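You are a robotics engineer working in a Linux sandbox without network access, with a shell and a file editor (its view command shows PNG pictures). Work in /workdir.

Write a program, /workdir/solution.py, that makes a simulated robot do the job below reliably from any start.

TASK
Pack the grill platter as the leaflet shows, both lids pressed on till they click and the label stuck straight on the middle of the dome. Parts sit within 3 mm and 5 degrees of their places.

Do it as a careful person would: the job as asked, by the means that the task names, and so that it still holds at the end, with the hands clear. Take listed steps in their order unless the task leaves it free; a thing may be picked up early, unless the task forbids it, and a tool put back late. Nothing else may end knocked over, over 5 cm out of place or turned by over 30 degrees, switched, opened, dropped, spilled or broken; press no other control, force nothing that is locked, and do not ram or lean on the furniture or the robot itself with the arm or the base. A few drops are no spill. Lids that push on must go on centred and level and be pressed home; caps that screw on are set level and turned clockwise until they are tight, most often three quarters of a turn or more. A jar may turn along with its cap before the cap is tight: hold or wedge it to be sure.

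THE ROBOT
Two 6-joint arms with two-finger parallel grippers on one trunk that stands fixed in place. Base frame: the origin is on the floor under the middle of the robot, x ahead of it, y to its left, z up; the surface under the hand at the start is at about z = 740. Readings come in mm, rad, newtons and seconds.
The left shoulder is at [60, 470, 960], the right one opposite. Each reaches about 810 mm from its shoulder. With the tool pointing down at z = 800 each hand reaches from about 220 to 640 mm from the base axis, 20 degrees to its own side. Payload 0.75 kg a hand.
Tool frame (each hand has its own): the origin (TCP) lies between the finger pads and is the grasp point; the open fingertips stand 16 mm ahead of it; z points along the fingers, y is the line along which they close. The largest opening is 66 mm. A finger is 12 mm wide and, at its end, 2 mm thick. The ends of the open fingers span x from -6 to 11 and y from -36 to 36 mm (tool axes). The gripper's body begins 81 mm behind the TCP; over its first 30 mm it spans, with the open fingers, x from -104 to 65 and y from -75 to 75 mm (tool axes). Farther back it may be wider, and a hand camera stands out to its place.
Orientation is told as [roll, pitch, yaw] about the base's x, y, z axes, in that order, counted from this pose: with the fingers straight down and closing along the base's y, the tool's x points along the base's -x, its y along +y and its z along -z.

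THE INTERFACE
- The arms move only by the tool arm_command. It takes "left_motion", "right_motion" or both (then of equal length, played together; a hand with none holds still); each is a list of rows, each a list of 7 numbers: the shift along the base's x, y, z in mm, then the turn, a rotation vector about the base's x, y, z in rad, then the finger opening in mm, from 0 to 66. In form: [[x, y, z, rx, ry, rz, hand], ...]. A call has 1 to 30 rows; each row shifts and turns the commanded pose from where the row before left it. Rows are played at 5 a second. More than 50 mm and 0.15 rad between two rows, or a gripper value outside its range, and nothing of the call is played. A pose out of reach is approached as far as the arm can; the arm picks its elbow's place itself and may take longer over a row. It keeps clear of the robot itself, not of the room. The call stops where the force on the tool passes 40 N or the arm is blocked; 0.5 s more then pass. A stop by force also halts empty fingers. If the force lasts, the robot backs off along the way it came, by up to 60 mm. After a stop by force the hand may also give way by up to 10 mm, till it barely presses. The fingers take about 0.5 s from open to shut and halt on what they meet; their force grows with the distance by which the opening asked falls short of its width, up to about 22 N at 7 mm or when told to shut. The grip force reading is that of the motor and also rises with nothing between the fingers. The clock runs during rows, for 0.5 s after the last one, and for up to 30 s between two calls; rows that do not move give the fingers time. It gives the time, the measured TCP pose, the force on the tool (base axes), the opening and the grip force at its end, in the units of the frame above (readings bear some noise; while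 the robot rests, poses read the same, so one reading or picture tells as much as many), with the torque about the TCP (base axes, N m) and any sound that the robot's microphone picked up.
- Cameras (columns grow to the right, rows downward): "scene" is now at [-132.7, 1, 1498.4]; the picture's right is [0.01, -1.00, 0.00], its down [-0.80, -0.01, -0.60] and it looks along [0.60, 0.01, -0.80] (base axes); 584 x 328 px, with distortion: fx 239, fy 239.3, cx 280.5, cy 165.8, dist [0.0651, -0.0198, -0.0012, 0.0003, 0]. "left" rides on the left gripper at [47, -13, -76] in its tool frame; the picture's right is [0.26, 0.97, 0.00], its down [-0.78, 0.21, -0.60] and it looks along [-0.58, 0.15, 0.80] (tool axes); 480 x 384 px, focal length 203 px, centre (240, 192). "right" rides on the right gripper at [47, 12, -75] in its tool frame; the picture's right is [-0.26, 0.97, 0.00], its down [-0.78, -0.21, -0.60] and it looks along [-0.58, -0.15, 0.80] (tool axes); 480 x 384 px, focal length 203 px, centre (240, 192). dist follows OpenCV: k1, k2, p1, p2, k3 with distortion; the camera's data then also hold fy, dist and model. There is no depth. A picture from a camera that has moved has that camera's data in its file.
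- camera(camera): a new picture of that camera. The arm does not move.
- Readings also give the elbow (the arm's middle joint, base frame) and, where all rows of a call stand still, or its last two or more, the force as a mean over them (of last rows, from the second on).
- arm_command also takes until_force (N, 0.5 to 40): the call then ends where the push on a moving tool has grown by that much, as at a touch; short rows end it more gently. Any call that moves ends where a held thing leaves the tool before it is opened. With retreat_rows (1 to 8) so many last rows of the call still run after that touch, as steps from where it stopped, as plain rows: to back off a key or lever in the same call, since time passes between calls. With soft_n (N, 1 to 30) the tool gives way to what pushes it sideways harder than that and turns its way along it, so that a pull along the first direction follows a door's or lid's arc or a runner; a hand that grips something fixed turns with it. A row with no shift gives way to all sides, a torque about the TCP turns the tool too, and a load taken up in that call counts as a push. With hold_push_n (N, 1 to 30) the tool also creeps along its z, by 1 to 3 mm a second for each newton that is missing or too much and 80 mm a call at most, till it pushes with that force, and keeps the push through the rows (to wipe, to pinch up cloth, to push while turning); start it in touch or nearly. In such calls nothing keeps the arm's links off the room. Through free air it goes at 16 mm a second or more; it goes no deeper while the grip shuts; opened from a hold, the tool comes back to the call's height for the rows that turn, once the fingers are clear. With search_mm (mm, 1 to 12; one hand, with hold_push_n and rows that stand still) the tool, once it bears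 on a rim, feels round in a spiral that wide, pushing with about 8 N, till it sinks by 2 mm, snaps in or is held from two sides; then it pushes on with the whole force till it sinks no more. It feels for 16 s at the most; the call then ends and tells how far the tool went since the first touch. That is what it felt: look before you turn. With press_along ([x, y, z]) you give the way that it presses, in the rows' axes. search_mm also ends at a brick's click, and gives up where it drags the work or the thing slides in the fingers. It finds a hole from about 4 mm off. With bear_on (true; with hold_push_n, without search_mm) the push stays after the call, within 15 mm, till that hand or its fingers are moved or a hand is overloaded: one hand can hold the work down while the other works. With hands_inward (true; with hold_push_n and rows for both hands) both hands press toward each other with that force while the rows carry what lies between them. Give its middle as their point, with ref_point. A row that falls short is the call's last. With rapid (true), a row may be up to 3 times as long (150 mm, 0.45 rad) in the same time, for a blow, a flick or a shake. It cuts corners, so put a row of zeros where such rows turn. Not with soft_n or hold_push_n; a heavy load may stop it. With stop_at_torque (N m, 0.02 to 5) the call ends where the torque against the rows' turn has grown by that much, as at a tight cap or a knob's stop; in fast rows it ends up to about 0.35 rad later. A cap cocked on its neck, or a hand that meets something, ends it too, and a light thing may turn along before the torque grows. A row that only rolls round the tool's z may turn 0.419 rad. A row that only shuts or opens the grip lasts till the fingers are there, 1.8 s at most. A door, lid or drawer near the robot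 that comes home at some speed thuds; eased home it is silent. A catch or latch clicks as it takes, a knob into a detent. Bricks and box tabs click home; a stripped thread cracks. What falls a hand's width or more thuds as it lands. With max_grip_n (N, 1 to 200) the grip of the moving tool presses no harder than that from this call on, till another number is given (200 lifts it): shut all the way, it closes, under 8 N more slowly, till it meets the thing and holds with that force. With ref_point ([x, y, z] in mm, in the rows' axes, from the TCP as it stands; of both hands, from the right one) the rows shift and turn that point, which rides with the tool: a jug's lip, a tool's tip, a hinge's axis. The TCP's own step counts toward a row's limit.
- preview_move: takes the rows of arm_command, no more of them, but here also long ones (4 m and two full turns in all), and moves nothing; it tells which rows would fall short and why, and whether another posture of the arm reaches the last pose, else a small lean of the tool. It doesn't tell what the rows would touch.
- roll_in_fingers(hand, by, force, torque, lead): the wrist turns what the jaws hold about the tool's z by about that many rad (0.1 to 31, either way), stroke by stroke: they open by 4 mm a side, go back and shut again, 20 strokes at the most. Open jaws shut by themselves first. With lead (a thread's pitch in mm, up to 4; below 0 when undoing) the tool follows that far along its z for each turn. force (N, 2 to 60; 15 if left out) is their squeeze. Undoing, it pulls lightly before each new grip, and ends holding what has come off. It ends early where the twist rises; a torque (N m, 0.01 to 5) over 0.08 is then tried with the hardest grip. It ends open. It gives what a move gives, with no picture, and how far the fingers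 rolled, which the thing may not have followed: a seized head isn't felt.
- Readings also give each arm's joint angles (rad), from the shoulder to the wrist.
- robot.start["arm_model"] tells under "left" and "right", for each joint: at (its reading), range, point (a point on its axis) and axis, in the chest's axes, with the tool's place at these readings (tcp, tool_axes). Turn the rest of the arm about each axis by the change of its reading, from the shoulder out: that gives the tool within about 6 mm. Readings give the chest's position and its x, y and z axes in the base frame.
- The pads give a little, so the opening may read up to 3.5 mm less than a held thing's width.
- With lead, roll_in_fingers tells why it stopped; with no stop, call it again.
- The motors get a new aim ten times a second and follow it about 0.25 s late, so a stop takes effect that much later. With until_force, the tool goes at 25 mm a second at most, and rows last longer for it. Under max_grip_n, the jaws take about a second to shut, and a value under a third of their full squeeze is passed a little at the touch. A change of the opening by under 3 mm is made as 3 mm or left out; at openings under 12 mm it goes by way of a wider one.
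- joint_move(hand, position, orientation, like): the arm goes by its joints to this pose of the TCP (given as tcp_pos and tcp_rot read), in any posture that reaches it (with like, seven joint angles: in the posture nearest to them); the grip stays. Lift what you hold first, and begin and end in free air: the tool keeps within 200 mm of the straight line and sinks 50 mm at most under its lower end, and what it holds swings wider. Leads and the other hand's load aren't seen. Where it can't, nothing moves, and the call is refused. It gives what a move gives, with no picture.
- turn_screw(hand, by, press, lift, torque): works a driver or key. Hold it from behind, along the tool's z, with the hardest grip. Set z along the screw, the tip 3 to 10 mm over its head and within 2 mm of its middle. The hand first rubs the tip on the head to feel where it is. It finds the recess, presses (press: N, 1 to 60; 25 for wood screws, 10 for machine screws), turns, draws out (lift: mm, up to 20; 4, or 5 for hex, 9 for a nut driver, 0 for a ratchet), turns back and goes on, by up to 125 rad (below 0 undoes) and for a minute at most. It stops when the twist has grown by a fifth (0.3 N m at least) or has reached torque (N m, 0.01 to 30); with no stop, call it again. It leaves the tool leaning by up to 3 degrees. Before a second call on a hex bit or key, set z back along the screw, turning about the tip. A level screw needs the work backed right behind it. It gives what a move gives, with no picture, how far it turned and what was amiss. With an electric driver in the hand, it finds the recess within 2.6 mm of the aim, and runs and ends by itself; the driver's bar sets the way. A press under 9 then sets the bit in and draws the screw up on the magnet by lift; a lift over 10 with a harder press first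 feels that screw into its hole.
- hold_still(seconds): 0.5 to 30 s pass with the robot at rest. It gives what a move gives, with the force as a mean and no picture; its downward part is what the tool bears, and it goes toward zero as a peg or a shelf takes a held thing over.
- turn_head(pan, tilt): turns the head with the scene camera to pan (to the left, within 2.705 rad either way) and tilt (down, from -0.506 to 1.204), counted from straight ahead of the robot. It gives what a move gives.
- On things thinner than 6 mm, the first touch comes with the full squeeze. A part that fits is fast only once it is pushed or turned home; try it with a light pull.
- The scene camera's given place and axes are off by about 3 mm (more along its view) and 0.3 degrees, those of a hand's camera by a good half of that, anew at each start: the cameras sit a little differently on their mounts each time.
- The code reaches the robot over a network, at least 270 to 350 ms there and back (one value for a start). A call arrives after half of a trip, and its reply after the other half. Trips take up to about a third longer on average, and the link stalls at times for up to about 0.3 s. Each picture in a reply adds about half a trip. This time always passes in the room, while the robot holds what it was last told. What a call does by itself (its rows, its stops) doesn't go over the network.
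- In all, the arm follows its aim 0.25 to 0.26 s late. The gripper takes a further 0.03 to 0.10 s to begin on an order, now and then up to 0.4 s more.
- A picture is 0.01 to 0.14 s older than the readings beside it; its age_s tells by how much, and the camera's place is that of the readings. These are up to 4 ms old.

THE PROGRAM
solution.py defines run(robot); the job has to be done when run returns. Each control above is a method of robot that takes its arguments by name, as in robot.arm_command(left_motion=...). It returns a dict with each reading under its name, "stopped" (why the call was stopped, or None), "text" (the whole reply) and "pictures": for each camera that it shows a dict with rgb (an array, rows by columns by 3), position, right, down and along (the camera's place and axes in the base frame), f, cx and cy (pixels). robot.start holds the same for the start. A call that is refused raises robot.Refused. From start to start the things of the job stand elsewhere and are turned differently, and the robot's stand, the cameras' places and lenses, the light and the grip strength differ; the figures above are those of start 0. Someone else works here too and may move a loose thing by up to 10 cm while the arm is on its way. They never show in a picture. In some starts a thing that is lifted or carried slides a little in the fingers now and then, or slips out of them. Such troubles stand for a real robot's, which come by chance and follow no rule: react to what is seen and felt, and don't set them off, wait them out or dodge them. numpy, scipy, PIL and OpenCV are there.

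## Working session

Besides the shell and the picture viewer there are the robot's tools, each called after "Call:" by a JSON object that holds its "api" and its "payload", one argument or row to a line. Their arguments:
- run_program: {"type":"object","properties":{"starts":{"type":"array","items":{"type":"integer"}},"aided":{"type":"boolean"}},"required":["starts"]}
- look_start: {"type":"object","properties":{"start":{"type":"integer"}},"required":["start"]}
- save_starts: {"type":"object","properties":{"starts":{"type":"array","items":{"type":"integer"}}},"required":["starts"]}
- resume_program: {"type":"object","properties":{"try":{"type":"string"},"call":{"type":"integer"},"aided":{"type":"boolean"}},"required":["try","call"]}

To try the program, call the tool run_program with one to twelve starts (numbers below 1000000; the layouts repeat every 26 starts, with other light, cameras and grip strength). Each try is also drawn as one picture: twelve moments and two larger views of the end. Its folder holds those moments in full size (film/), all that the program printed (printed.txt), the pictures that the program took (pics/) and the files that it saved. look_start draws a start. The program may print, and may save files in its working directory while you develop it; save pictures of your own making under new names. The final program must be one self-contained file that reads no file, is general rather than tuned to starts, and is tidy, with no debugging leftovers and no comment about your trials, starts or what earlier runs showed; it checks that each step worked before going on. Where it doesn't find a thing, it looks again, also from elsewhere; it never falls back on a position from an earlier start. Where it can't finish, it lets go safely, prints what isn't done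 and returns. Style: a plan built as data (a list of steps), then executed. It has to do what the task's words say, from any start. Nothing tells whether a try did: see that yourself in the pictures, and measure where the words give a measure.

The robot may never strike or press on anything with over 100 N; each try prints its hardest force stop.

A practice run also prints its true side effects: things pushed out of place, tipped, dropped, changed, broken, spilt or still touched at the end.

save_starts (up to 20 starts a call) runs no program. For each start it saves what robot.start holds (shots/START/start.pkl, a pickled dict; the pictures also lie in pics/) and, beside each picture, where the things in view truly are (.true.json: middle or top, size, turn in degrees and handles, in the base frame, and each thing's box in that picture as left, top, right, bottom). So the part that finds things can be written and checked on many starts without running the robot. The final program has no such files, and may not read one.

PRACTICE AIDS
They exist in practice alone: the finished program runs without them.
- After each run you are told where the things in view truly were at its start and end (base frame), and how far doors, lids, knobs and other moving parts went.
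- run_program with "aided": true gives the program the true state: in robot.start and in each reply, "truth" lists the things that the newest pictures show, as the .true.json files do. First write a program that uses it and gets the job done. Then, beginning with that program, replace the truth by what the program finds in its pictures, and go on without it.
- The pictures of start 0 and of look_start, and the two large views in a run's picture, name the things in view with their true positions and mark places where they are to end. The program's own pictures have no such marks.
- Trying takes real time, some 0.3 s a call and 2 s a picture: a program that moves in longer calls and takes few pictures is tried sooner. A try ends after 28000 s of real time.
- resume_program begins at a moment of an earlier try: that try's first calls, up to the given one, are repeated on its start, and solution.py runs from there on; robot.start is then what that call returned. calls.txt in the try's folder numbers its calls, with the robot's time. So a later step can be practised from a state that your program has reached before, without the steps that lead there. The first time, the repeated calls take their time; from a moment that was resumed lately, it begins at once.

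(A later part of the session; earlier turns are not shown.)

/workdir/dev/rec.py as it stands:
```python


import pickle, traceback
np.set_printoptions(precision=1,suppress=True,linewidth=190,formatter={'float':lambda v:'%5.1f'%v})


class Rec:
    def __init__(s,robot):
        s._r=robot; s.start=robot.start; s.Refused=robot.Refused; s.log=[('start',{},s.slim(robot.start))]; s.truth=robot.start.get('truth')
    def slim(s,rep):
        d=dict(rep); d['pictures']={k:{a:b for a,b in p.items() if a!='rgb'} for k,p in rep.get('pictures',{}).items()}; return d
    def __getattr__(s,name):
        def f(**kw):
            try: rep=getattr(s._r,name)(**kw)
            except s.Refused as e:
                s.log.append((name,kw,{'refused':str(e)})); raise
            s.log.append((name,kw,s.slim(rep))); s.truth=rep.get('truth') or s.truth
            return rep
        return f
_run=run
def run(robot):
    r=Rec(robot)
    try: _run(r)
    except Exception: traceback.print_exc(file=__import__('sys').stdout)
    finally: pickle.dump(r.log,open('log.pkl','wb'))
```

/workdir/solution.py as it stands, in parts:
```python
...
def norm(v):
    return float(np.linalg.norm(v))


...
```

Call:
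{"api": "run_program", "payload": {
  "starts": [200,203,206,209,212,215,218,221,224,227]
}}

```text
start 200: the program ran to its end; ended at 1351 s after 529 calls; force stops 0; side effects: none; picture: runs/058_start200/film.png
truly, at the start (base frame, mm): platter tray middle [529.0, 204.0, 753.0], turned -82.0 degrees; plain patty middle [308.0, -64.0, 757.0], turned -93.0 degrees; cheese-topped patty middle [398.0, -69.0, 758.0], turned -93.0 degrees; plain patty middle [304.0, -149.0, 757.0], turned -93.0 degrees; cheese-topped patty middle [394.0, -154.0, 758.0], turned -93.0 degrees; plain patty middle [299.0, -234.0, 757.0], turned -93.0 degrees; cheese-topped patty middle [389.0, -239.0, 758.0], turned -93.0 degrees; beef sausage middle [279.0, 285.0, 759.0], turned -93.0 degrees; beef sausage middle [273.0, 145.0, 759.0], turned -93.0 degrees; beef sausage middle [329.0, 282.0, 759.0], turned -93.0 degrees; beef sausage middle [323.0, 143.0, 759.0], turned -93.0 degrees; butter cup middle [518.0, -51.0, 756.0], turned -89.0 degrees; platter label middle [637.0, -132.0, 815.0], turned -96.0 degrees; cup lid middle [593.0, -25.0, 745.0], turned -90.0 degrees; clear dome lid middle [419.0, 572.0, 771.0], turned -9.0 degrees; sausage board middle [301.0, 214.0, 744.0], turned -93.0 degrees
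truly, at the end (base frame, mm): platter tray middle [519.0, 211.0, 753.0], turned -82.0 degrees; plain patty middle [574.0, 324.0, 753.0], turned -82.0 degrees; cheese-topped patty middle [506.0, 315.0, 754.0], turned -82.0 degrees; plain patty middle [437.0, 304.0, 753.0], turned 98.0 degrees; cheese-topped patty middle [604.0, 118.0, 754.0], turned -82.0 degrees; plain patty middle [534.0, 107.0, 753.0], turned 96.0 degrees; cheese-topped patty middle [464.0, 97.0, 754.0], turned -172.0 degrees; beef sausage middle [605.0, 222.0, 755.0], turned -82.0 degrees; beef sausage middle [570.0, 218.0, 755.0], turned -82.0 degrees; beef sausage middle [434.0, 200.0, 755.0], turned -82.0 degrees; beef sausage middle [469.0, 204.0, 755.0], turned -82.0 degrees; platter label middle [518.0, 212.0, 803.0], turned -82.0 degrees; cup lid middle [519.0, 212.0, 774.0], turned -103.0 degrees; clear dome lid middle [519.0, 211.0, 789.0], turned -82.0 degrees; sausage board middle [301.0, 214.0, 744.0], turned -93.0 degrees
Trying to pack a plain patty: the plain patty isn't where it should be
The label is 1.5 mm and 0.2 degrees off its place.
The platter is packed.

start 203: the program ran to its end; ended at 1349 s after 538 calls; force stops 0; side effects: none; picture: runs/058_start203/film.png
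truly, at the start (base frame, mm): platter tray middle [514.0, 106.0, 753.0], turned -89.0 degrees; plain patty middle [297.0, -137.0, 757.0], turned -89.0 degrees; cheese-topped patty middle [387.0, -135.0, 758.0], turned -89.0 degrees; plain patty middle [299.0, -222.0, 757.0], turned -89.0 degrees; cheese-topped patty middle [389.0, -220.0, 758.0], turned -89.0 degrees; plain patty middle [301.0, -307.0, 757.0], turned -89.0 degrees; cheese-topped patty middle [391.0, -305.0, 758.0], turned -89.0 degrees; beef sausage middle [284.0, 175.0, 759.0], turned -92.0 degrees; beef sausage middle [280.0, 35.0, 759.0], turned -92.0 degrees; beef sausage middle [334.0, 174.0, 759.0], turned -92.0 degrees; beef sausage middle [330.0, 34.0, 759.0], turned -92.0 degrees; butter cup middle [512.0, -172.0, 756.0], turned -76.0 degrees; platter label middle [671.0, -195.0, 815.0], turned -110.0 degrees; cup lid middle [591.0, -123.0, 745.0], turned -88.0 degrees; clear dome lid middle [444.0, 449.0, 771.0], turned 13.0 degrees; patty board middle [344.0, -221.0, 744.0], turned -89.0 degrees
truly, at the end (base frame, mm): platter tray middle [511.0, 107.0, 753.0], turned -89.0 degrees; plain patty middle [580.0, 212.0, 753.0], turned -89.0 degrees; cheese-topped patty middle [510.0, 211.0, 754.0], turned -90.0 degrees; plain patty middle [438.0, 208.0, 753.0], turned 92.0 degrees; cheese-topped patty middle [583.0, 5.0, 754.0], turned 1.0 degrees; plain patty middle [514.0, 3.0, 753.0], turned 2.0 degrees; cheese-topped patty middle [443.0, 0.0, 754.0], turned -88.0 degrees; beef sausage middle [598.0, 108.0, 755.0], turned 91.0 degrees; beef sausage middle [562.0, 108.0, 755.0], turned -89.0 degrees; beef sausage middle [424.0, 105.0, 755.0], turned -89.0 degrees; beef sausage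 middle [460.0, 105.0, 755.0], turned -89.0 degrees; platter label middle [512.0, 106.0, 803.0], turned -89.0 degrees; cup lid middle [511.0, 107.0, 774.0], turned -89.0 degrees; clear dome lid middle [511.0, 107.0, 789.0], turned 91.0 degrees; patty board middle [344.0, -221.0, 744.0], turned -89.0 degrees
The label is 1.3 mm and 0.1 degrees off its place.
The platter is packed.

start 206: the program ran to its end; ended at 1318 s after 525 calls; force stops 0; side effects: none; picture: runs/058_start206/film.png
truly, at the start (base frame, mm): platter tray middle [497.0, 205.0, 753.0], turned -89.0 degrees; plain patty middle [288.0, -56.0, 757.0], turned -87.0 degrees; cheese-topped patty middle [378.0, -51.0, 758.0], turned -87.0 degrees; plain patty middle [293.0, -141.0, 757.0], turned -87.0 degrees; cheese-topped patty middle [383.0, -136.0, 758.0], turned -87.0 degrees; plain patty middle [297.0, -226.0, 757.0], turned -87.0 degrees; cheese-topped patty middle [387.0, -221.0, 758.0], turned -87.0 degrees; beef sausage middle [278.0, 282.0, 759.0], turned -95.0 degrees; beef sausage middle [267.0, 143.0, 759.0], turned -95.0 degrees; beef sausage middle [328.0, 278.0, 759.0], turned -95.0 degrees; beef sausage middle [317.0, 139.0, 759.0], turned -95.0 degrees; butter cup middle [509.0, -5.0, 756.0], turned -111.0 degrees; platter label middle [582.0, -151.0, 815.0], turned -86.0 degrees; cup lid middle [515.0, -89.0, 745.0], turned -107.0 degrees; clear dome lid middle [411.0, 540.0, 771.0], turned -5.0 degrees; sausage board middle [298.0, 211.0, 744.0], turned -95.0 degrees
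truly, at the end (base frame, mm): platter tray middle [497.0, 203.0, 753.0], turned -89.0 degrees; plain patty middle [566.0, 309.0, 753.0], turned 91.0 degrees; cheese-topped patty middle [495.0, 309.0, 754.0], turned -89.0 degrees; plain patty middle [426.0, 307.0, 753.0], turned 90.0 degrees; cheese-topped patty middle [569.0, 102.0, 754.0], turned -88.0 degrees; plain patty middle [498.0, 99.0, 753.0], turned 92.0 degrees; cheese-topped patty middle [428.0, 97.0, 754.0], turned -86.0 degrees; beef sausage middle [583.0, 206.0, 755.0], turned -89.0 degrees; beef sausage middle [548.0, 205.0, 755.0], turned -90.0 degrees; beef sausage middle [410.0, 203.0, 755.0], turned -89.0 degrees; beef sausage middle [446.0, 204.0, 755.0], turned -89.0 degrees; platter label middle [495.0, 204.0, 803.0], turned -89.0 degrees; cup lid middle [497.0, 202.0, 774.0], turned -114.0 degrees; clear dome lid middle [497.0, 203.0, 789.0], turned -89.0 degrees; sausage board middle [298.0, 211.0, 744.0], turned -95.0 degrees
Trying to pack a plain patty: the plain patty isn't where it should be
Trying to pack a cheese patty: the right arm was stopped: stopped in row 16 (right hand): the held thing left the tool; the commanded pose is now the measured one
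The label is 1.6 mm and 0.1 degrees off its place.
The platter is packed.

start 209: the program ran to its end; ended at 1727 s after 719 calls; force stops 0; side effects: none; picture: runs/058_start209/film.png
truly, at the start (base frame, mm): platter tray middle [514.0, 201.0, 753.0], turned -90.0 degrees; plain patty middle [313.0, -83.0, 757.0], turned -92.0 degrees; cheese-topped patty middle [403.0, -87.0, 758.0], turned -92.0 degrees; plain patty middle [310.0, -168.0, 757.0], turned -92.0 degrees; cheese-topped patty middle [400.0, -172.0, 758.0], turned -92.0 degrees; plain patty middle [306.0, -253.0, 757.0], turned -92.0 degrees; cheese-topped patty middle [396.0, -257.0, 758.0], turned -92.0 degrees; beef sausage middle [267.0, 220.0, 759.0], turned -86.0 degrees; beef sausage middle [277.0, 80.0, 759.0], turned -86.0 degrees; beef sausage middle [317.0, 223.0, 759.0], turned -86.0 degrees; beef sausage middle [327.0, 83.0, 759.0], turned -86.0 degrees; butter cup middle [516.0, -17.0, 756.0], turned -109.0 degrees; platter label middle [666.0, -174.0, 815.0], turned -103.0 degrees; cup lid middle [604.0, -26.0, 745.0], turned -72.0 degrees; clear dome lid middle [469.0, 549.0, 771.0], turned 7.0 degrees; patty board middle [355.0, -170.0, 744.0], turned -92.0 degrees
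truly, at the end (base frame, mm): platter tray middle [517.0, 199.0, 753.0], turned -89.0 degrees; plain patty middle [585.0, 304.0, 753.0], turned -89.0 degrees; cheese-topped patty middle [515.0, 304.0, 754.0], turned -89.0 degrees; plain patty middle [445.0, 303.0, 753.0], turned 89.0 degrees; cheese-topped patty middle [590.0, 96.0, 754.0], turned 91.0 degrees; plain patty middle [518.0, 96.0, 753.0], turned 85.0 degrees; cheese-topped patty middle [449.0, 94.0, 754.0], turned 2.0 degrees; beef sausage middle [569.0, 201.0, 755.0], turned -89.0 degrees; beef sausage middle [467.0, 199.0, 755.0], turned -89.0 degrees; beef sausage middle [431.0, 198.0, 755.0], turned -89.0 degrees; beef sausage middle [603.0, 202.0, 755.0], turned -89.0 degrees; platter label middle [518.0, 199.0, 803.0], turned -89.0 degrees; cup lid middle [517.0, 197.0, 774.0], turned -79.0 degrees; clear dome lid middle [517.0, 199.0, 789.0], turned -89.0 degrees; patty board middle [355.0, -170.0, 744.0], turned -92.0 degrees
Trying to pack a plain patty: the left arm was stopped: stopped in row 11 (left hand): the held thing left the tool; the commanded pose is now the measured one
Trying to pack a sausage: the sausage won't sit in its place
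Trying to close the dome: the left arm was stopped: stopped in row 5 (left hand): the held thing left the tool; the commanded pose is now the measured one
The label is 1.5 mm and 0.2 degrees off its place.
The platter is packed.

start 212: the program ran to its end; ended at 1429 s after 559 calls; force stops 0; side effects: none; picture: runs/058_start212/film.png
truly, at the start (base frame, mm): platter tray middle [499.0, 105.0, 753.0], turned -86.0 degrees; plain patty middle [307.0, -180.0, 757.0], turned -87.0 degrees; cheese-topped patty middle [397.0, -176.0, 758.0], turned -87.0 degrees; plain patty middle [311.0, -265.0, 757.0], turned -87.0 degrees; cheese-topped patty middle [401.0, -260.0, 758.0], turned -87.0 degrees; plain patty middle [315.0, -350.0, 757.0], turned -87.0 degrees; cheese-topped patty middle [405.0, -345.0, 758.0], turned -87.0 degrees; beef sausage middle [279.0, 146.0, 759.0], turned -92.0 degrees; beef sausage middle [275.0, 6.0, 759.0], turned -92.0 degrees; beef sausage middle [329.0, 144.0, 759.0], turned -92.0 degrees; beef sausage middle [325.0, 4.0, 759.0], turned -92.0 degrees; butter cup middle [519.0, -142.0, 756.0], turned -85.0 degrees; platter label middle [696.0, -209.0, 815.0], turned -96.0 degrees; cup lid middle [616.0, -128.0, 745.0], turned -67.0 degrees; clear dome lid middle [425.0, 466.0, 771.0], turned -2.0 degrees; patty board middle [356.0, -263.0, 744.0], turned -87.0 degrees
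truly, at the end (base frame, mm): platter tray middle [489.0, 112.0, 753.0], turned -87.0 degrees; plain patty middle [553.0, 219.0, 753.0], turned -88.0 degrees; cheese-topped patty middle [483.0, 216.0, 754.0], turned -86.0 degrees; plain patty middle [413.0, 212.0, 753.0], turned -93.0 degrees; cheese-topped patty middle [566.0, 12.0, 754.0], turned 93.0 degrees; plain patty middle [496.0, 7.0, 753.0], turned 96.0 degrees; cheese-topped patty middle [426.0, 5.0, 754.0], turned -88.0 degrees; beef sausage middle [576.0, 115.0, 755.0], turned -87.0 degrees; beef sausage middle [540.0, 115.0, 755.0], turned -86.0 degrees; beef sausage middle [403.0, 106.0, 755.0], turned -87.0 degrees; beef sausage middle [438.0, 109.0, 755.0], turned -86.0 degrees; platter label middle [491.0, 110.0, 803.0], turned -86.0 degrees; cup lid middle [489.0, 112.0, 774.0], turned -15.0 degrees; clear dome lid middle [489.0, 112.0, 789.0], turned -87.0 degrees; patty board middle [356.0, -263.0, 744.0], turned -87.0 degrees
Trying to pack a plain patty: the right arm was stopped: stopped in row 11 (right hand): the held thing left the tool; the commanded pose is now the measured one
Trying to pack a plain patty: the plain patty let the fingers shut to 44 mm
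The label is 2.3 mm and 0.2 degrees off its place.
The platter is packed.

start 215: the program ran to its end; ended at 1183 s after 469 calls; force stops 0; side effects: none; picture: runs/058_start215/film.png
truly, at the start (base frame, mm): platter tray middle [490.0, 220.0, 753.0], turned -90.0 degrees; plain patty middle [307.0, -51.0, 757.0], turned -93.0 degrees; cheese-topped patty middle [397.0, -55.0, 758.0], turned -93.0 degrees; plain patty middle [304.0, -136.0, 757.0], turned -93.0 degrees; cheese-topped patty middle [393.0, -140.0, 758.0], turned -93.0 degrees; plain patty middle [300.0, -221.0, 757.0], turned -93.0 degrees; cheese-topped patty middle [390.0, -225.0, 758.0], turned -93.0 degrees; beef sausage middle [282.0, 238.0, 759.0], turned -90.0 degrees; beef sausage middle [283.0, 98.0, 759.0], turned -90.0 degrees; beef sausage middle [332.0, 238.0, 759.0], turned -90.0 degrees; beef sausage middle [333.0, 98.0, 759.0], turned -90.0 degrees; butter cup middle [513.0, -73.0, 756.0], turned -101.0 degrees; platter label middle [571.0, -166.0, 815.0], turned -88.0 degrees; cup lid middle [595.0, -6.0, 745.0], turned -110.0 degrees; clear dome lid middle [456.0, 545.0, 771.0], turned 8.0 degrees; patty board middle [348.0, -138.0, 744.0], turned -93.0 degrees
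truly, at the end (base frame, mm): platter tray middle [490.0, 218.0, 753.0], turned -91.0 degrees; plain patty middle [562.0, 321.0, 753.0], turned 90.0 degrees; cheese-topped patty middle [492.0, 323.0, 754.0], turned -90.0 degrees; plain patty middle [422.0, 321.0, 753.0], turned 89.0 degrees; cheese-topped patty middle [559.0, 113.0, 754.0], turned -90.0 degrees; plain patty middle [491.0, 114.0, 753.0], turned 90.0 degrees; cheese-topped patty middle [419.0, 114.0, 754.0], turned 179.0 degrees; beef sausage middle [577.0, 217.0, 755.0], turned -90.0 degrees; beef sausage middle [541.0, 217.0, 755.0], turned -90.0 degrees; beef sausage middle [404.0, 218.0, 755.0], turned -91.0 degrees; beef sausage middle [440.0, 218.0, 755.0], turned -90.0 degrees; platter label middle [491.0, 219.0, 803.0], turned -90.0 degrees; cup lid middle [489.0, 218.0, 774.0], turned -121.0 degrees; clear dome lid middle [490.0, 218.0, 789.0], turned 89.0 degrees; sausage board middle [307.0, 168.0, 744.0], turned -90.0 degrees
The label is 1.1 mm and 0.2 degrees off its place.
The platter is packed.

start 218: the program ran to its end; ended at 1394 s after 566 calls; force stops 0; side effects: none; picture: runs/058_start218/film.png
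truly, at the start (base frame, mm): platter tray middle [493.0, 200.0, 753.0], turned -90.0 degrees; plain patty middle [327.0, -29.0, 757.0], turned -91.0 degrees; cheese-topped patty middle [417.0, -30.0, 758.0], turned -91.0 degrees; plain patty middle [327.0, -114.0, 757.0], turned -91.0 degrees; cheese-topped patty middle [417.0, -115.0, 758.0], turned -91.0 degrees; plain patty middle [326.0, -199.0, 757.0], turned -91.0 degrees; cheese-topped patty middle [416.0, -200.0, 758.0], turned -91.0 degrees; beef sausage middle [275.0, 291.0, 759.0], turned -93.0 degrees; beef sausage middle [267.0, 151.0, 759.0], turned -93.0 degrees; beef sausage middle [325.0, 288.0, 759.0], turned -93.0 degrees; beef sausage middle [317.0, 148.0, 759.0], turned -93.0 degrees; butter cup middle [512.0, -27.0, 756.0], turned -82.0 degrees; platter label middle [587.0, -154.0, 815.0], turned -80.0 degrees; cup lid middle [595.0, -27.0, 745.0], turned -92.0 degrees; clear dome lid middle [457.0, 576.0, 771.0], turned 12.0 degrees; patty board middle [372.0, -114.0, 744.0], turned -91.0 degrees
truly, at the end (base frame, mm): platter tray middle [488.0, 202.0, 753.0], turned -91.0 degrees; plain patty middle [560.0, 305.0, 753.0], turned 89.0 degrees; cheese-topped patty middle [489.0, 306.0, 754.0], turned -91.0 degrees; plain patty middle [420.0, 306.0, 753.0], turned 89.0 degrees; cheese-topped patty middle [556.0, 96.0, 754.0], turned -90.0 degrees; plain patty middle [487.0, 98.0, 753.0], turned -90.0 degrees; cheese-topped patty middle [415.0, 98.0, 754.0], turned -1.0 degrees; beef sausage middle [575.0, 200.0, 755.0], turned -91.0 degrees; beef sausage middle [539.0, 201.0, 755.0], turned -91.0 degrees; beef sausage middle [403.0, 203.0, 755.0], turned -91.0 degrees; beef sausage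 middle [437.0, 203.0, 755.0], turned -91.0 degrees; platter label middle [489.0, 202.0, 803.0], turned -91.0 degrees; cup lid middle [487.0, 202.0, 774.0], turned -108.0 degrees; clear dome lid middle [488.0, 202.0, 789.0], turned 89.0 degrees; sausage board middle [296.0, 220.0, 744.0], turned -93.0 degrees
Trying to close the dome: the left arm was stopped: stopped in row 6 (left hand): the held thing left the tool; the commanded pose is now the measured one
Trying to stick the label on: the left arm was stopped: out of reach
The label is 1.1 mm and 0.4 degrees off its place.
The platter is packed.

start 221: the program ran to its end; ended at 1601 s after 655 calls; force stops 0; side effects: none; picture: runs/058_start221/film.png
truly, at the start (base frame, mm): platter tray middle [549.0, 156.0, 753.0], turned -91.0 degrees; plain patty middle [359.0, -111.0, 757.0], turned -89.0 degrees; cheese-topped patty middle [449.0, -109.0, 758.0], turned -89.0 degrees; plain patty middle [361.0, -196.0, 757.0], turned -89.0 degrees; cheese-topped patty middle [451.0, -194.0, 758.0], turned -89.0 degrees; plain patty middle [363.0, -281.0, 757.0], turned -89.0 degrees; cheese-topped patty middle [453.0, -279.0, 758.0], turned -89.0 degrees; beef sausage middle [317.0, 242.0, 759.0], turned -92.0 degrees; beef sausage middle [311.0, 102.0, 759.0], turned -92.0 degrees; beef sausage middle [367.0, 240.0, 759.0], turned -92.0 degrees; beef sausage middle [361.0, 100.0, 759.0], turned -92.0 degrees; butter cup middle [565.0, -93.0, 756.0], turned -107.0 degrees; platter label middle [700.0, -239.0, 815.0], turned -82.0 degrees; cup lid middle [644.0, -65.0, 745.0], turned -85.0 degrees; clear dome lid middle [506.0, 506.0, 771.0], turned 14.0 degrees; sausage board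 middle [339.0, 171.0, 744.0], turned -92.0 degrees
truly, at the end (base frame, mm): platter tray middle [549.0, 158.0, 753.0], turned -91.0 degrees; plain patty middle [622.0, 259.0, 753.0], turned -91.0 degrees; cheese-topped patty middle [551.0, 261.0, 754.0], turned -89.0 degrees; plain patty middle [483.0, 263.0, 753.0], turned 85.0 degrees; cheese-topped patty middle [616.0, 51.0, 754.0], turned 89.0 degrees; plain patty middle [547.0, 53.0, 753.0], turned 89.0 degrees; cheese-topped patty middle [476.0, 56.0, 754.0], turned 0.0 degrees; beef sausage middle [634.0, 155.0, 755.0], turned 89.0 degrees; beef sausage middle [599.0, 157.0, 755.0], turned -91.0 degrees; beef sausage middle [464.0, 159.0, 755.0], turned -90.0 degrees; beef sausage middle [499.0, 160.0, 755.0], turned -91.0 degrees; platter label middle [549.0, 158.0, 803.0], turned -91.0 degrees; cup lid middle [548.0, 158.0, 774.0], turned -85.0 degrees; clear dome lid middle [549.0, 158.0, 789.0], turned 89.0 degrees; patty board middle [406.0, -195.0, 744.0], turned -89.0 degrees; sausage board middle [339.0, 169.0, 744.0], turned -92.0 degrees
Trying to pack a cheese patty: the right arm was stopped: stopped in row 17 (right hand): the held thing left the tool; the commanded pose is now the measured one
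Trying to close the dome: the left arm was stopped: stopped in row 6 (left hand): the held thing left the tool; the commanded pose is now the measured one
The label is 0.7 mm and 0.1 degrees off its place.
The platter is packed.

start 224: the program ran to its end; ended at 1358 s after 526 calls; force stops 0; side effects: none; picture: runs/058_start224/film.png
truly, at the start (base frame, mm): platter tray middle [513.0, 187.0, 753.0], turned -93.0 degrees; plain patty middle [300.0, -83.0, 757.0], turned -89.0 degrees; cheese-topped patty middle [390.0, -81.0, 758.0], turned -89.0 degrees; plain patty middle [302.0, -168.0, 757.0], turned -89.0 degrees; cheese-topped patty middle [392.0, -166.0, 758.0], turned -89.0 degrees; plain patty middle [304.0, -253.0, 757.0], turned -89.0 degrees; cheese-topped patty middle [394.0, -251.0, 758.0], turned -89.0 degrees; beef sausage middle [282.0, 278.0, 759.0], turned -90.0 degrees; beef sausage middle [283.0, 138.0, 759.0], turned -90.0 degrees; beef sausage middle [332.0, 279.0, 759.0], turned -90.0 degrees; beef sausage middle [333.0, 139.0, 759.0], turned -90.0 degrees; butter cup middle [521.0, -20.0, 756.0], turned -88.0 degrees; platter label middle [542.0, -217.0, 815.0], turned -88.0 degrees; cup lid middle [604.0, -41.0, 745.0], turned -89.0 degrees; clear dome lid middle [431.0, 536.0, 771.0], turned 5.0 degrees; sausage board middle [308.0, 208.0, 744.0], turned -90.0 degrees
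truly, at the end (base frame, mm): platter tray middle [513.0, 189.0, 753.0], turned -93.0 degrees; plain patty middle [589.0, 290.0, 753.0], turned -93.0 degrees; cheese-topped patty middle [519.0, 294.0, 754.0], turned -93.0 degrees; plain patty middle [448.0, 298.0, 753.0], turned 85.0 degrees; cheese-topped patty middle [578.0, 82.0, 754.0], turned 87.0 degrees; plain patty middle [508.0, 84.0, 753.0], turned 88.0 degrees; cheese-topped patty middle [438.0, 89.0, 754.0], turned -2.0 degrees; beef sausage middle [599.0, 184.0, 755.0], turned -92.0 degrees; beef sausage middle [564.0, 185.0, 755.0], turned -93.0 degrees; beef sausage middle [428.0, 193.0, 755.0], turned -93.0 degrees; beef sausage middle [462.0, 191.0, 755.0], turned -93.0 degrees; platter label middle [514.0, 191.0, 803.0], turned -93.0 degrees; cup lid middle [513.0, 188.0, 774.0], turned -111.0 degrees; clear dome lid middle [513.0, 189.0, 789.0], turned 87.0 degrees; sausage board middle [308.0, 208.0, 744.0], turned -90.0 degrees; patty board middle [347.0, -167.0, 744.0], turned -89.0 degrees
The label is 1.8 mm and 0.4 degrees off its place.
The platter is packed.

start 227: the program ran to its end; ended at 1196 s after 483 calls; force stops 0; side effects: none; picture: runs/058_start227/film.png
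truly, at the start (base frame, mm): platter tray middle [503.0, 197.0, 753.0], turned -82.0 degrees; plain patty middle [321.0, -51.0, 757.0], turned -88.0 degrees; cheese-topped patty middle [411.0, -48.0, 758.0], turned -88.0 degrees; plain patty middle [324.0, -136.0, 757.0], turned -88.0 degrees; cheese-topped patty middle [414.0, -133.0, 758.0], turned -88.0 degrees; plain patty middle [326.0, -221.0, 757.0], turned -88.0 degrees; cheese-topped patty middle [416.0, -218.0, 758.0], turned -88.0 degrees; beef sausage middle [273.0, 263.0, 759.0], turned -92.0 degrees; beef sausage middle [270.0, 123.0, 759.0], turned -92.0 degrees; beef sausage middle [323.0, 262.0, 759.0], turned -92.0 degrees; beef sausage middle [320.0, 122.0, 759.0], turned -92.0 degrees; butter cup middle [510.0, -28.0, 756.0], turned -90.0 degrees; platter label middle [645.0, -177.0, 815.0], turned -83.0 degrees; cup lid middle [598.0, -34.0, 745.0], turned -99.0 degrees; clear dome lid middle [454.0, 525.0, 771.0], turned 1.0 degrees; patty board middle [369.0, -134.0, 744.0], turned -88.0 degrees
truly, at the end (base frame, mm): platter tray middle [501.0, 198.0, 753.0], turned -83.0 degrees; plain patty middle [557.0, 310.0, 753.0], turned 98.0 degrees; cheese-topped patty middle [487.0, 302.0, 754.0], turned -82.0 degrees; plain patty middle [418.0, 292.0, 753.0], turned 97.0 degrees; cheese-topped patty middle [583.0, 105.0, 754.0], turned -82.0 degrees; plain patty middle [514.0, 94.0, 753.0], turned 98.0 degrees; cheese-topped patty middle [444.0, 85.0, 754.0], turned 8.0 degrees; beef sausage middle [586.0, 209.0, 755.0], turned -83.0 degrees; beef sausage middle [551.0, 204.0, 755.0], turned -83.0 degrees; beef sausage middle [415.0, 186.0, 755.0], turned -82.0 degrees; beef sausage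 middle [451.0, 191.0, 755.0], turned -83.0 degrees; platter label middle [501.0, 197.0, 803.0], turned -83.0 degrees; cup lid middle [500.0, 199.0, 774.0], turned -109.0 degrees; clear dome lid middle [501.0, 198.0, 789.0], turned -83.0 degrees; sausage board middle [297.0, 193.0, 744.0], turned -92.0 degrees
The label is 1.4 mm and 0.2 degrees off its place.
The platter is packed.
```

```bash
cd /workdir; cmp solution.py dev/final_v3.py && echo same; ls runs/058_start209 | head; cat > dev/s58.py <<'E'
import numpy as np
# tray; plain, cheese x3; 4 sausages; label; cup lid; dome  (x y yaw)
D={200:"519 211 -82|574 324 -82|506 315 -82|437 304 98|604 118 -82|534 107 96|464 97 -172|605 222 -82|570 218 -82|434 200 -82|469 204 -82|518 212 -82|519 212 0|519 211 -82",
203:"511 107 -89|580 212 -89|510 211 -90|438 208 92|583 5 1|514 3 2|443 0 -88|598 108 91|562 108 -89|424 105 -89|460 105 -89|512 106 -89|511 107 0|511 107 91",
206:"497 203 -89|566 309 91|495 309 -89|426 307 90|569 102 -88|498 99 92|428 97 -86|583 206 -89|548 205 -90|410 203 -89|446 204 -89|495 204 -89|497 202 0|497 203 -89",
209:"517 199 -89|585 304 -89|515 304 -89|445 303 89|590 96 91|518 96 85|449 94 2|569 201 -89|467 199 -89|431 198 -89|603 202 -89|518 199 -89|517 197 0|517 199 -89",
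212:"489 112 -87|553 219 -88|483 216 -86|413 212 -93|566 12 93|496 7 96|426 5 -88|576 115 -87|540 115 -86|403 106 -87|438 109 -86|491 110 -86|489 112 0|489 112 -87",
215:"490 218 -91|562 321 90|492 323 -90|422 321 89|559 113 -90|491 114 90|419 114 179|577 217 -90|541 217 -90|404 218 -91|440 218 -90|491 219 -90|489 218 0|490 218 89",
218:"488 202 -91|560 305 89|489 306 -91|420 306 89|556 96 -90|487 98 -90|415 98 -1|575 200 -91|539 201 -91|403 203 -91|437 203 -91|489 202 -91|487 202 0|488 202 89",
221:"549 158 -91|622 259 -91|551 261 -89|483 263 85|616 51 89|547 53 89|476 56 0|634 155 89|599 157 -91|464 159 -90|499 160 -91|549 158 -91|548 158 0|549 158 89",
224:"513 189 -93|589 290 -93|519 294 -93|448 298 85|578 82 87|508 84 88|438 89 -2|599 184 -92|564 185 -93|428 193 -93|462 191 -93|514 191 -93|513 188 0|513 189 87",
227:"501 198 -83|557 310 98|487 302 -82|418 292 97|583 105 -82|514 94 98|444 85 8|586 209 -83|551 204 -83|415 186 -82|451 191 -83|501 197 -83|500 199 0|501 198 -83"}
PL=[(-104,70),(-104,-70),(104,0)];CH=[(-104,0),(104,70),(104,-70)];SA=[(0,y) for y in(86.5,50.7,-50.7,-86.5)]
K=[(PL,90),(CH,90)]*3+[(SA,180)]*4+[([(0,0)],360),([(0,0)],0),([(0,0)],180)]
for k,s in D.items():
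    A=np.array([p.split() for p in s.split('|')],float); a=np.radians(A[0,2]); R=np.array([[np.cos(a),np.sin(a)],[-np.sin(a),np.cos(a)]]); o=[]
    for p,(P,per) in zip(A[1:],K):
        d=min(np.linalg.norm(R@(p[:2]-A[0,:2])-q) for q in P); y=(p[2]-A[0,2]+per/2)%per-per/2 if per else 0
        o.append('%.1f/%d'%(d,y))
    print(k,'pl',*o[0:6:2],'| ch',*o[1:6:2],'| sa',*o[6:10],'| label',o[10],'lid',o[11],'dome',o[12])
E
python3 dev/s58.py
```

```text
same
calls.txt
film
film.png
pics
printed.txt
solution.py
200 pl 0.3/0 1.8/0 1.1/-2 | ch 1.8/0 1.2/0 1.3/0 | sa 1.1/0 0.8/0 1.2/0 0.2/0 | label 1.4/0 lid 1.0/0 dome 0.0/0
203 pl 0.9/0 2.1/1 1.2/1 | ch 0.8/-1 0.8/0 1.8/1 | sa 0.7/0 0.3/0 0.7/0 1.2/0 | label 1.4/0 lid 0.0/0 dome 0.0/0
206 pl 1.1/0 1.5/-1 0.8/1 | ch 2.0/0 1.8/1 1.1/3 | sa 1.6/0 1.2/-1 1.6/0 1.9/0 | label 2.2/0 lid 1.0/0 dome 0.0/0
209 pl 0.3/0 1.3/-2 1.3/-6 | ch 1.0/0 1.2/0 0.3/1 | sa 1.7/0 1.1/0 0.7/0 1.6/0 | label 1.0/0 lid 2.0/0 dome 0.0/0
212 pl 0.7/-1 0.7/-6 1.9/3 | ch 0.6/1 1.7/0 1.6/-1 | sa 1.6/0 0.5/1 1.5/0 0.5/1 | label 2.8/1 lid 0.0/0 dome 0.0/0
215 pl 0.3/1 2.2/0 2.8/1 | ch 1.0/1 0.9/1 1.5/0 | sa 0.7/1 0.3/1 1.6/0 1.1/1 | label 1.4/1 lid 1.0/0 dome 0.0/0
218 pl 0.3/0 1.2/0 0.8/1 | ch 0.8/0 0.8/1 1.7/0 | sa 0.7/0 0.3/0 1.6/0 0.3/0 | label 1.0/0 lid 1.0/0 dome 0.0/0
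221 pl 2.1/0 2.2/-4 1.0/0 | ch 1.0/2 2.1/0 1.4/1 | sa 2.1/0 0.7/0 1.6/1 1.3/0 | label 0.0/0 lid 1.0/0 dome 0.0/0
224 pl 1.0/0 1.6/-2 1.2/1 | ch 1.3/0 0.7/0 0.4/1 | sa 0.6/1 1.4/0 1.5/0 0.8/0 | label 2.2/0 lid 1.0/0 dome 0.0/0
227 pl 0.8/1 1.1/0 0.8/1 | ch 1.5/1 1.7/1 1.3/1 | sa 1.0/0 0.4/0 1.5/1 0.9/0 | label 1.0/0 lid 1.4/0 dome 0.0/0
```

View /workdir/runs/058_start209/film.png

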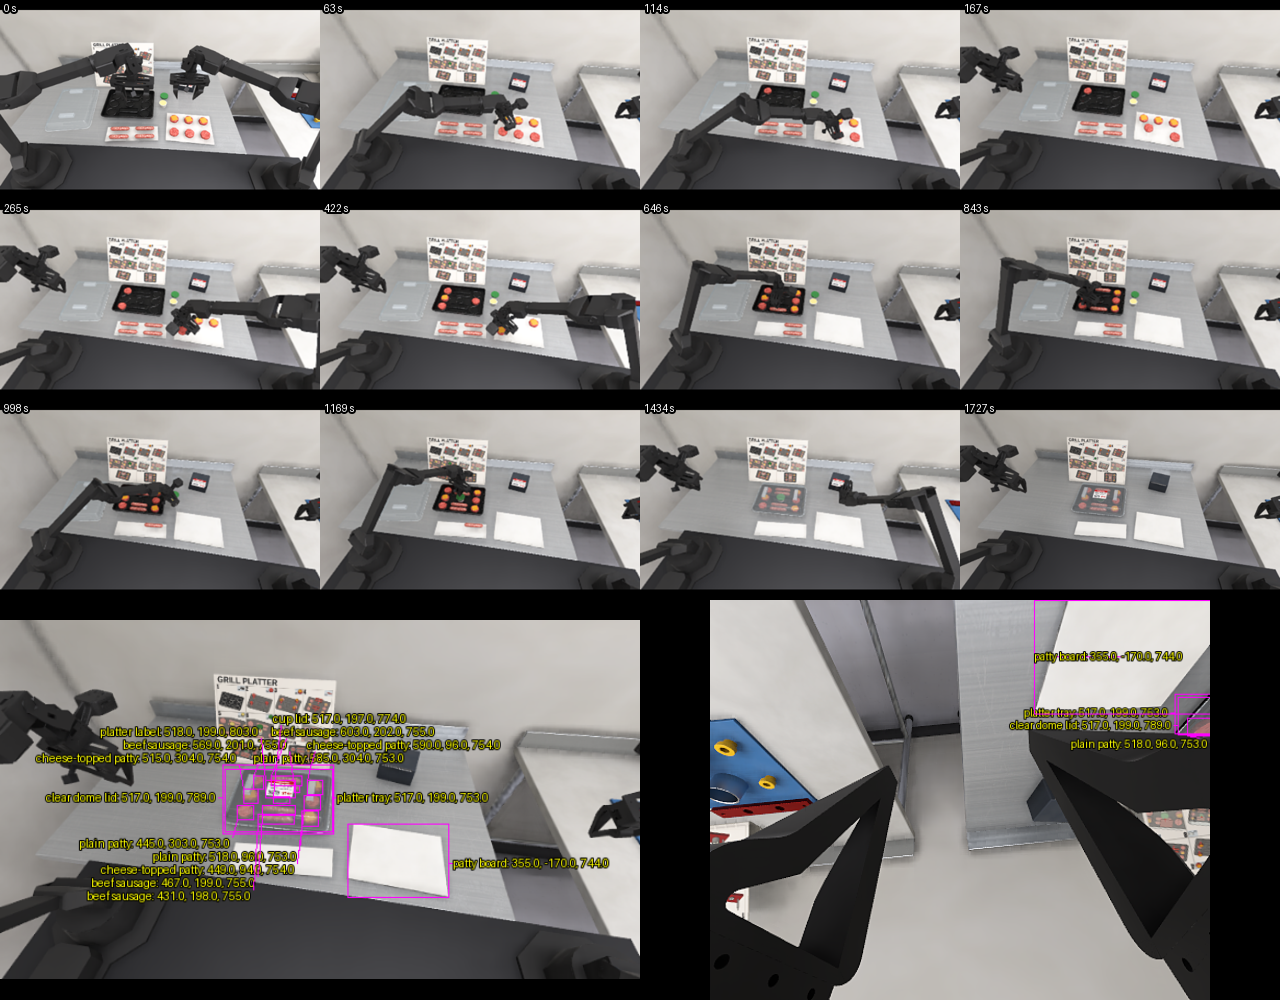

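```bash
cd /workdir && cat src/j_plan.py && cat runs/058_start209/printed.txt | head -60
```

```text
# ---------------------------------------------------------------- the steps

def find_parts(world):
    """Finds everything with the head's camera, then sets each hand's camera right by looking at it."""
    world.survey()
    tray = world.the("tray")
    for arm, kind in ((world.left, "sausage"), (world.right, "cheese patty")):
        between = (np.mean([thing.place for thing in world.all(kind)], 0) + tray.place) / 2
        world.face(arm, between, 300)
        world.take_bearings(arm)
        if not world.look_at(arm, between, 200).agrees(tray):
            raise lose(tray, "isn't where it should be")
        world.rest(arm)


def pack(world, kind, pocket, tolerance=2.5):
    """Puts one thing of a kind into a pocket of the tray."""
    tray, contents = world.the("tray"), world.contents()

    def urgency(thing):
        if thing.holder or thing.sight is not None:
            return -1
        if thing not in contents:
            return norm(thing.place - world.left.chain.shoulder) + 300
        away = {each: norm(apply(inv(tray.pose), thing.place)[:2] - each) for each in LEAFLET[kind]}
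        packed = min(away.values()) < min(6, away[pocket])
        return math.inf if packed else away[pocket]

    bring(world, min(world.all(kind), key=urgency), lambda: tray.pose @ frame((*pocket, TRAY_FLOOR)), tolerance)


def check_packing(world):
    """Looks over the packed tray from both sides, and sets right whatever has been knocked out of its place."""
    tray, meats = world.the("tray"), [thing for kind in MEATS for thing in world.all(kind)]
    for arm in world.arms:
        world.rest(world.other(arm))
        arm.opening = 66
        world.face(arm, tray.place + [0, 50 * arm.chain.side, 0], 240)
        world.unsettle_tray(1.0)
        fit = world.look(arm)
        for thing in meats:
            thing.lost |= fit.denies(thing) and fit.support[thing][1] > 30
    if world.wanting():
        world.survey()
    for kind in MEATS:
        for pocket in LEAFLET[kind]:
            pack(world, kind, pocket, 1.7 if kind == "sausage" else 2.9)


def close(world, kind, under, seat, tolerance):
    """Puts a lid on and presses it home."""
    lid, base = world.the(kind), world.the(under)
    for anew, leeway in ((False, 3.0), (True, 6.0)):
        bring(world, lid, lambda: base.pose @ seat, tolerance, anew)
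        if press_home(world, lid, leeway):
            return lid.fix_to(base, seat)
    raise Trouble(f"the {kind} didn't click")


PLAN = [
    ("find the parts", find_parts),
    *[("pack a plain patty", pack, "plain patty", pocket) for pocket in PLAIN_POCKETS],
    *[("pack a cheese patty", pack, "cheese patty", pocket) for pocket in CHEESE_POCKETS],
    *[("pack a sausage", pack, "sausage", pocket) for pocket in LONG_POCKETS],
    ("put the butter cup in the middle", pack, "butter cup", (0, 0)),
    ("close the butter cup", close, "cup lid", "butter cup", LID_SEAT, 3.5),
    ("check the packing", check_packing),
    ("close the dome", close, "dome", "tray", DOME_SEAT, 2.4),
    ("stick the label on", stick_label),
    ("smooth the label", smooth_label),
    ("check the label", check_label),
]


def free_hands(world):
    """Notes what has left the fingers, opens the empty ones and lifts the hands off the work."""
    for arm in world.arms:
        arm.grip(arm.opening)
        if arm.held and not still_holds(arm):
            thing, arm.held = arm.held, None
            world.settle(thing, thing.place[:2], yaw_of(thing.pose), thing.place + 200 * UP)
        if not arm.held and arm.opening < arm.gap - 5:
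            arm.grip(arm.gap + 10, rows=2)
        room = room_around(apply(arm.pose, world.shell(arm, arm.gap)), world.blocks()).min()
        if room < 40:
            world.rise(arm, 55 - max(room, 0))


def attempt(world, name, action, *arguments, tries=6):
    """Carries out a step; after a mishap, takes stock and tries again."""
    for k in range(tries):
        try:
            if k:
                free_hands(world)
                world.survey()
            action(world, *arguments)
            return True
        except (Trouble, world.link.robot.Refused) as trouble:
            print(f"Trying to {name}: {trouble}")
    return False


def withdraw(world):
    """Sets down whatever is still held and takes the hands away."""
    if any(arm.held for arm in world.arms) or world.wanting():
        free_hands(world)
    for arm in world.arms:
        if arm.held:
            (leave_label if arm.held.kind == "label" else put_back)(world, arm)
        world.rest(arm)


def run(robot):
    world = World(robot)
    left_to_do = list(PLAN)
    while left_to_do and attempt(world, *left_to_do[0]):
        left_to_do.pop(0)
    try:
        withdraw(world)
    except (Trouble, robot.Refused) as trouble:
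        print(f"The hands couldn't be taken away: {trouble}")
    print("Not done: " + "; ".join(step[0] for step in left_to_do) if left_to_do else "The platter is packed.")
Trying to pack a plain patty: the left arm was stopped: stopped in row 11 (left hand): the held thing left the tool; the commanded pose is now the measured one
Trying to pack a sausage: the sausage won't sit in its place
Trying to close the dome: the left arm was stopped: stopped in row 5 (left hand): the held thing left the tool; the commanded pose is now the measured one
The label is 1.5 mm and 0.2 degrees off its place.
The platter is packed.
```

```bash
cd /workdir && ls runs/058_start209/ && ls runs/058_start209/pics | wc -l && wc -l runs/058_start209/calls.txt && cat dev/s58.py && cat dev/build.sh && wc -l src/*
```

```text
calls.txt
film
film.png
pics
printed.txt
solution.py
402
719 runs/058_start209/calls.txt
import numpy as np
# tray; plain, cheese x3; 4 sausages; label; cup lid; dome  (x y yaw)
D={200:"519 211 -82|574 324 -82|506 315 -82|437 304 98|604 118 -82|534 107 96|464 97 -172|605 222 -82|570 218 -82|434 200 -82|469 204 -82|518 212 -82|519 212 0|519 211 -82",
203:"511 107 -89|580 212 -89|510 211 -90|438 208 92|583 5 1|514 3 2|443 0 -88|598 108 91|562 108 -89|424 105 -89|460 105 -89|512 106 -89|511 107 0|511 107 91",
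206:"497 203 -89|566 309 91|495 309 -89|426 307 90|569 102 -88|498 99 92|428 97 -86|583 206 -89|548 205 -90|410 203 -89|446 204 -89|495 204 -89|497 202 0|497 203 -89",
209:"517 199 -89|585 304 -89|515 304 -89|445 303 89|590 96 91|518 96 85|449 94 2|569 201 -89|467 199 -89|431 198 -89|603 202 -89|518 199 -89|517 197 0|517 199 -89",
212:"489 112 -87|553 219 -88|483 216 -86|413 212 -93|566 12 93|496 7 96|426 5 -88|576 115 -87|540 115 -86|403 106 -87|438 109 -86|491 110 -86|489 112 0|489 112 -87",
215:"490 218 -91|562 321 90|492 323 -90|422 321 89|559 113 -90|491 114 90|419 114 179|577 217 -90|541 217 -90|404 218 -91|440 218 -90|491 219 -90|489 218 0|490 218 89",
218:"488 202 -91|560 305 89|489 306 -91|420 306 89|556 96 -90|487 98 -90|415 98 -1|575 200 -91|539 201 -91|403 203 -91|437 203 -91|489 202 -91|487 202 0|488 202 89",
221:"549 158 -91|622 259 -91|551 261 -89|483 263 85|616 51 89|547 53 89|476 56 0|634 155 89|599 157 -91|464 159 -90|499 160 -91|549 158 -91|548 158 0|549 158 89",
224:"513 189 -93|589 290 -93|519 294 -93|448 298 85|578 82 87|508 84 88|438 89 -2|599 184 -92|564 185 -93|428 193 -93|462 191 -93|514 191 -93|513 188 0|513 189 87",
227:"501 198 -83|557 310 98|487 302 -82|418 292 97|583 105 -82|514 94 98|444 85 8|586 209 -83|551 204 -83|415 186 -82|451 191 -83|501 197 -83|500 199 0|501 198 -83"}
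PL=[(-104,70),(-104,-70),(104,0)];CH=[(-104,0),(104,70),(104,-70)];SA=[(0,y) for y in(86.5,50.7,-50.7,-86.5)]
K=[(PL,90),(CH,90)]*3+[(SA,180)]*4+[([(0,0)],360),([(0,0)],0),([(0,0)],180)]
for k,s in D.items():
    A=np.array([p.split() for p in s.split('|')],float); a=np.radians(A[0,2]); R=np.array([[np.cos(a),np.sin(a)],[-np.sin(a),np.cos(a)]]); o=[]
    for p,(P,per) in zip(A[1:],K):
        d=min(np.linalg.norm(R@(p[:2]-A[0,:2])-q) for q in P); y=(p[2]-A[0,2]+per/2)%per-per/2 if per else 0
        o.append('%.1f/%d'%(d,y))
    print(k,'pl',*o[0:6:2],'| ch',*o[1:6:2],'| sa',*o[6:10],'| label',o[10],'lid',o[11],'dome',o[12])
#!/bin/bash
# build.sh            final program
# build.sh dev [exp]  with the recorder (and an experiment's run)
cd /workdir
cat src/[a-z]_*.py > solution.py
if [ -n "$1" ]; then [ -n "$2" ] && cat $2 >> solution.py; cat dev/rec.py >> solution.py; fi
python3 -m py_compile solution.py && wc -l solution.py
   219 src/a_geom.py
   267 src/b_arm.py
   180 src/c_things.py
   328 src/d_vision.py
   162 src/e_find.py
   298 src/f_world.py
   199 src/g_grasps.py
   339 src/h_moves.py
   217 src/i_label.py
   124 src/j_plan.py
  2333 total
```

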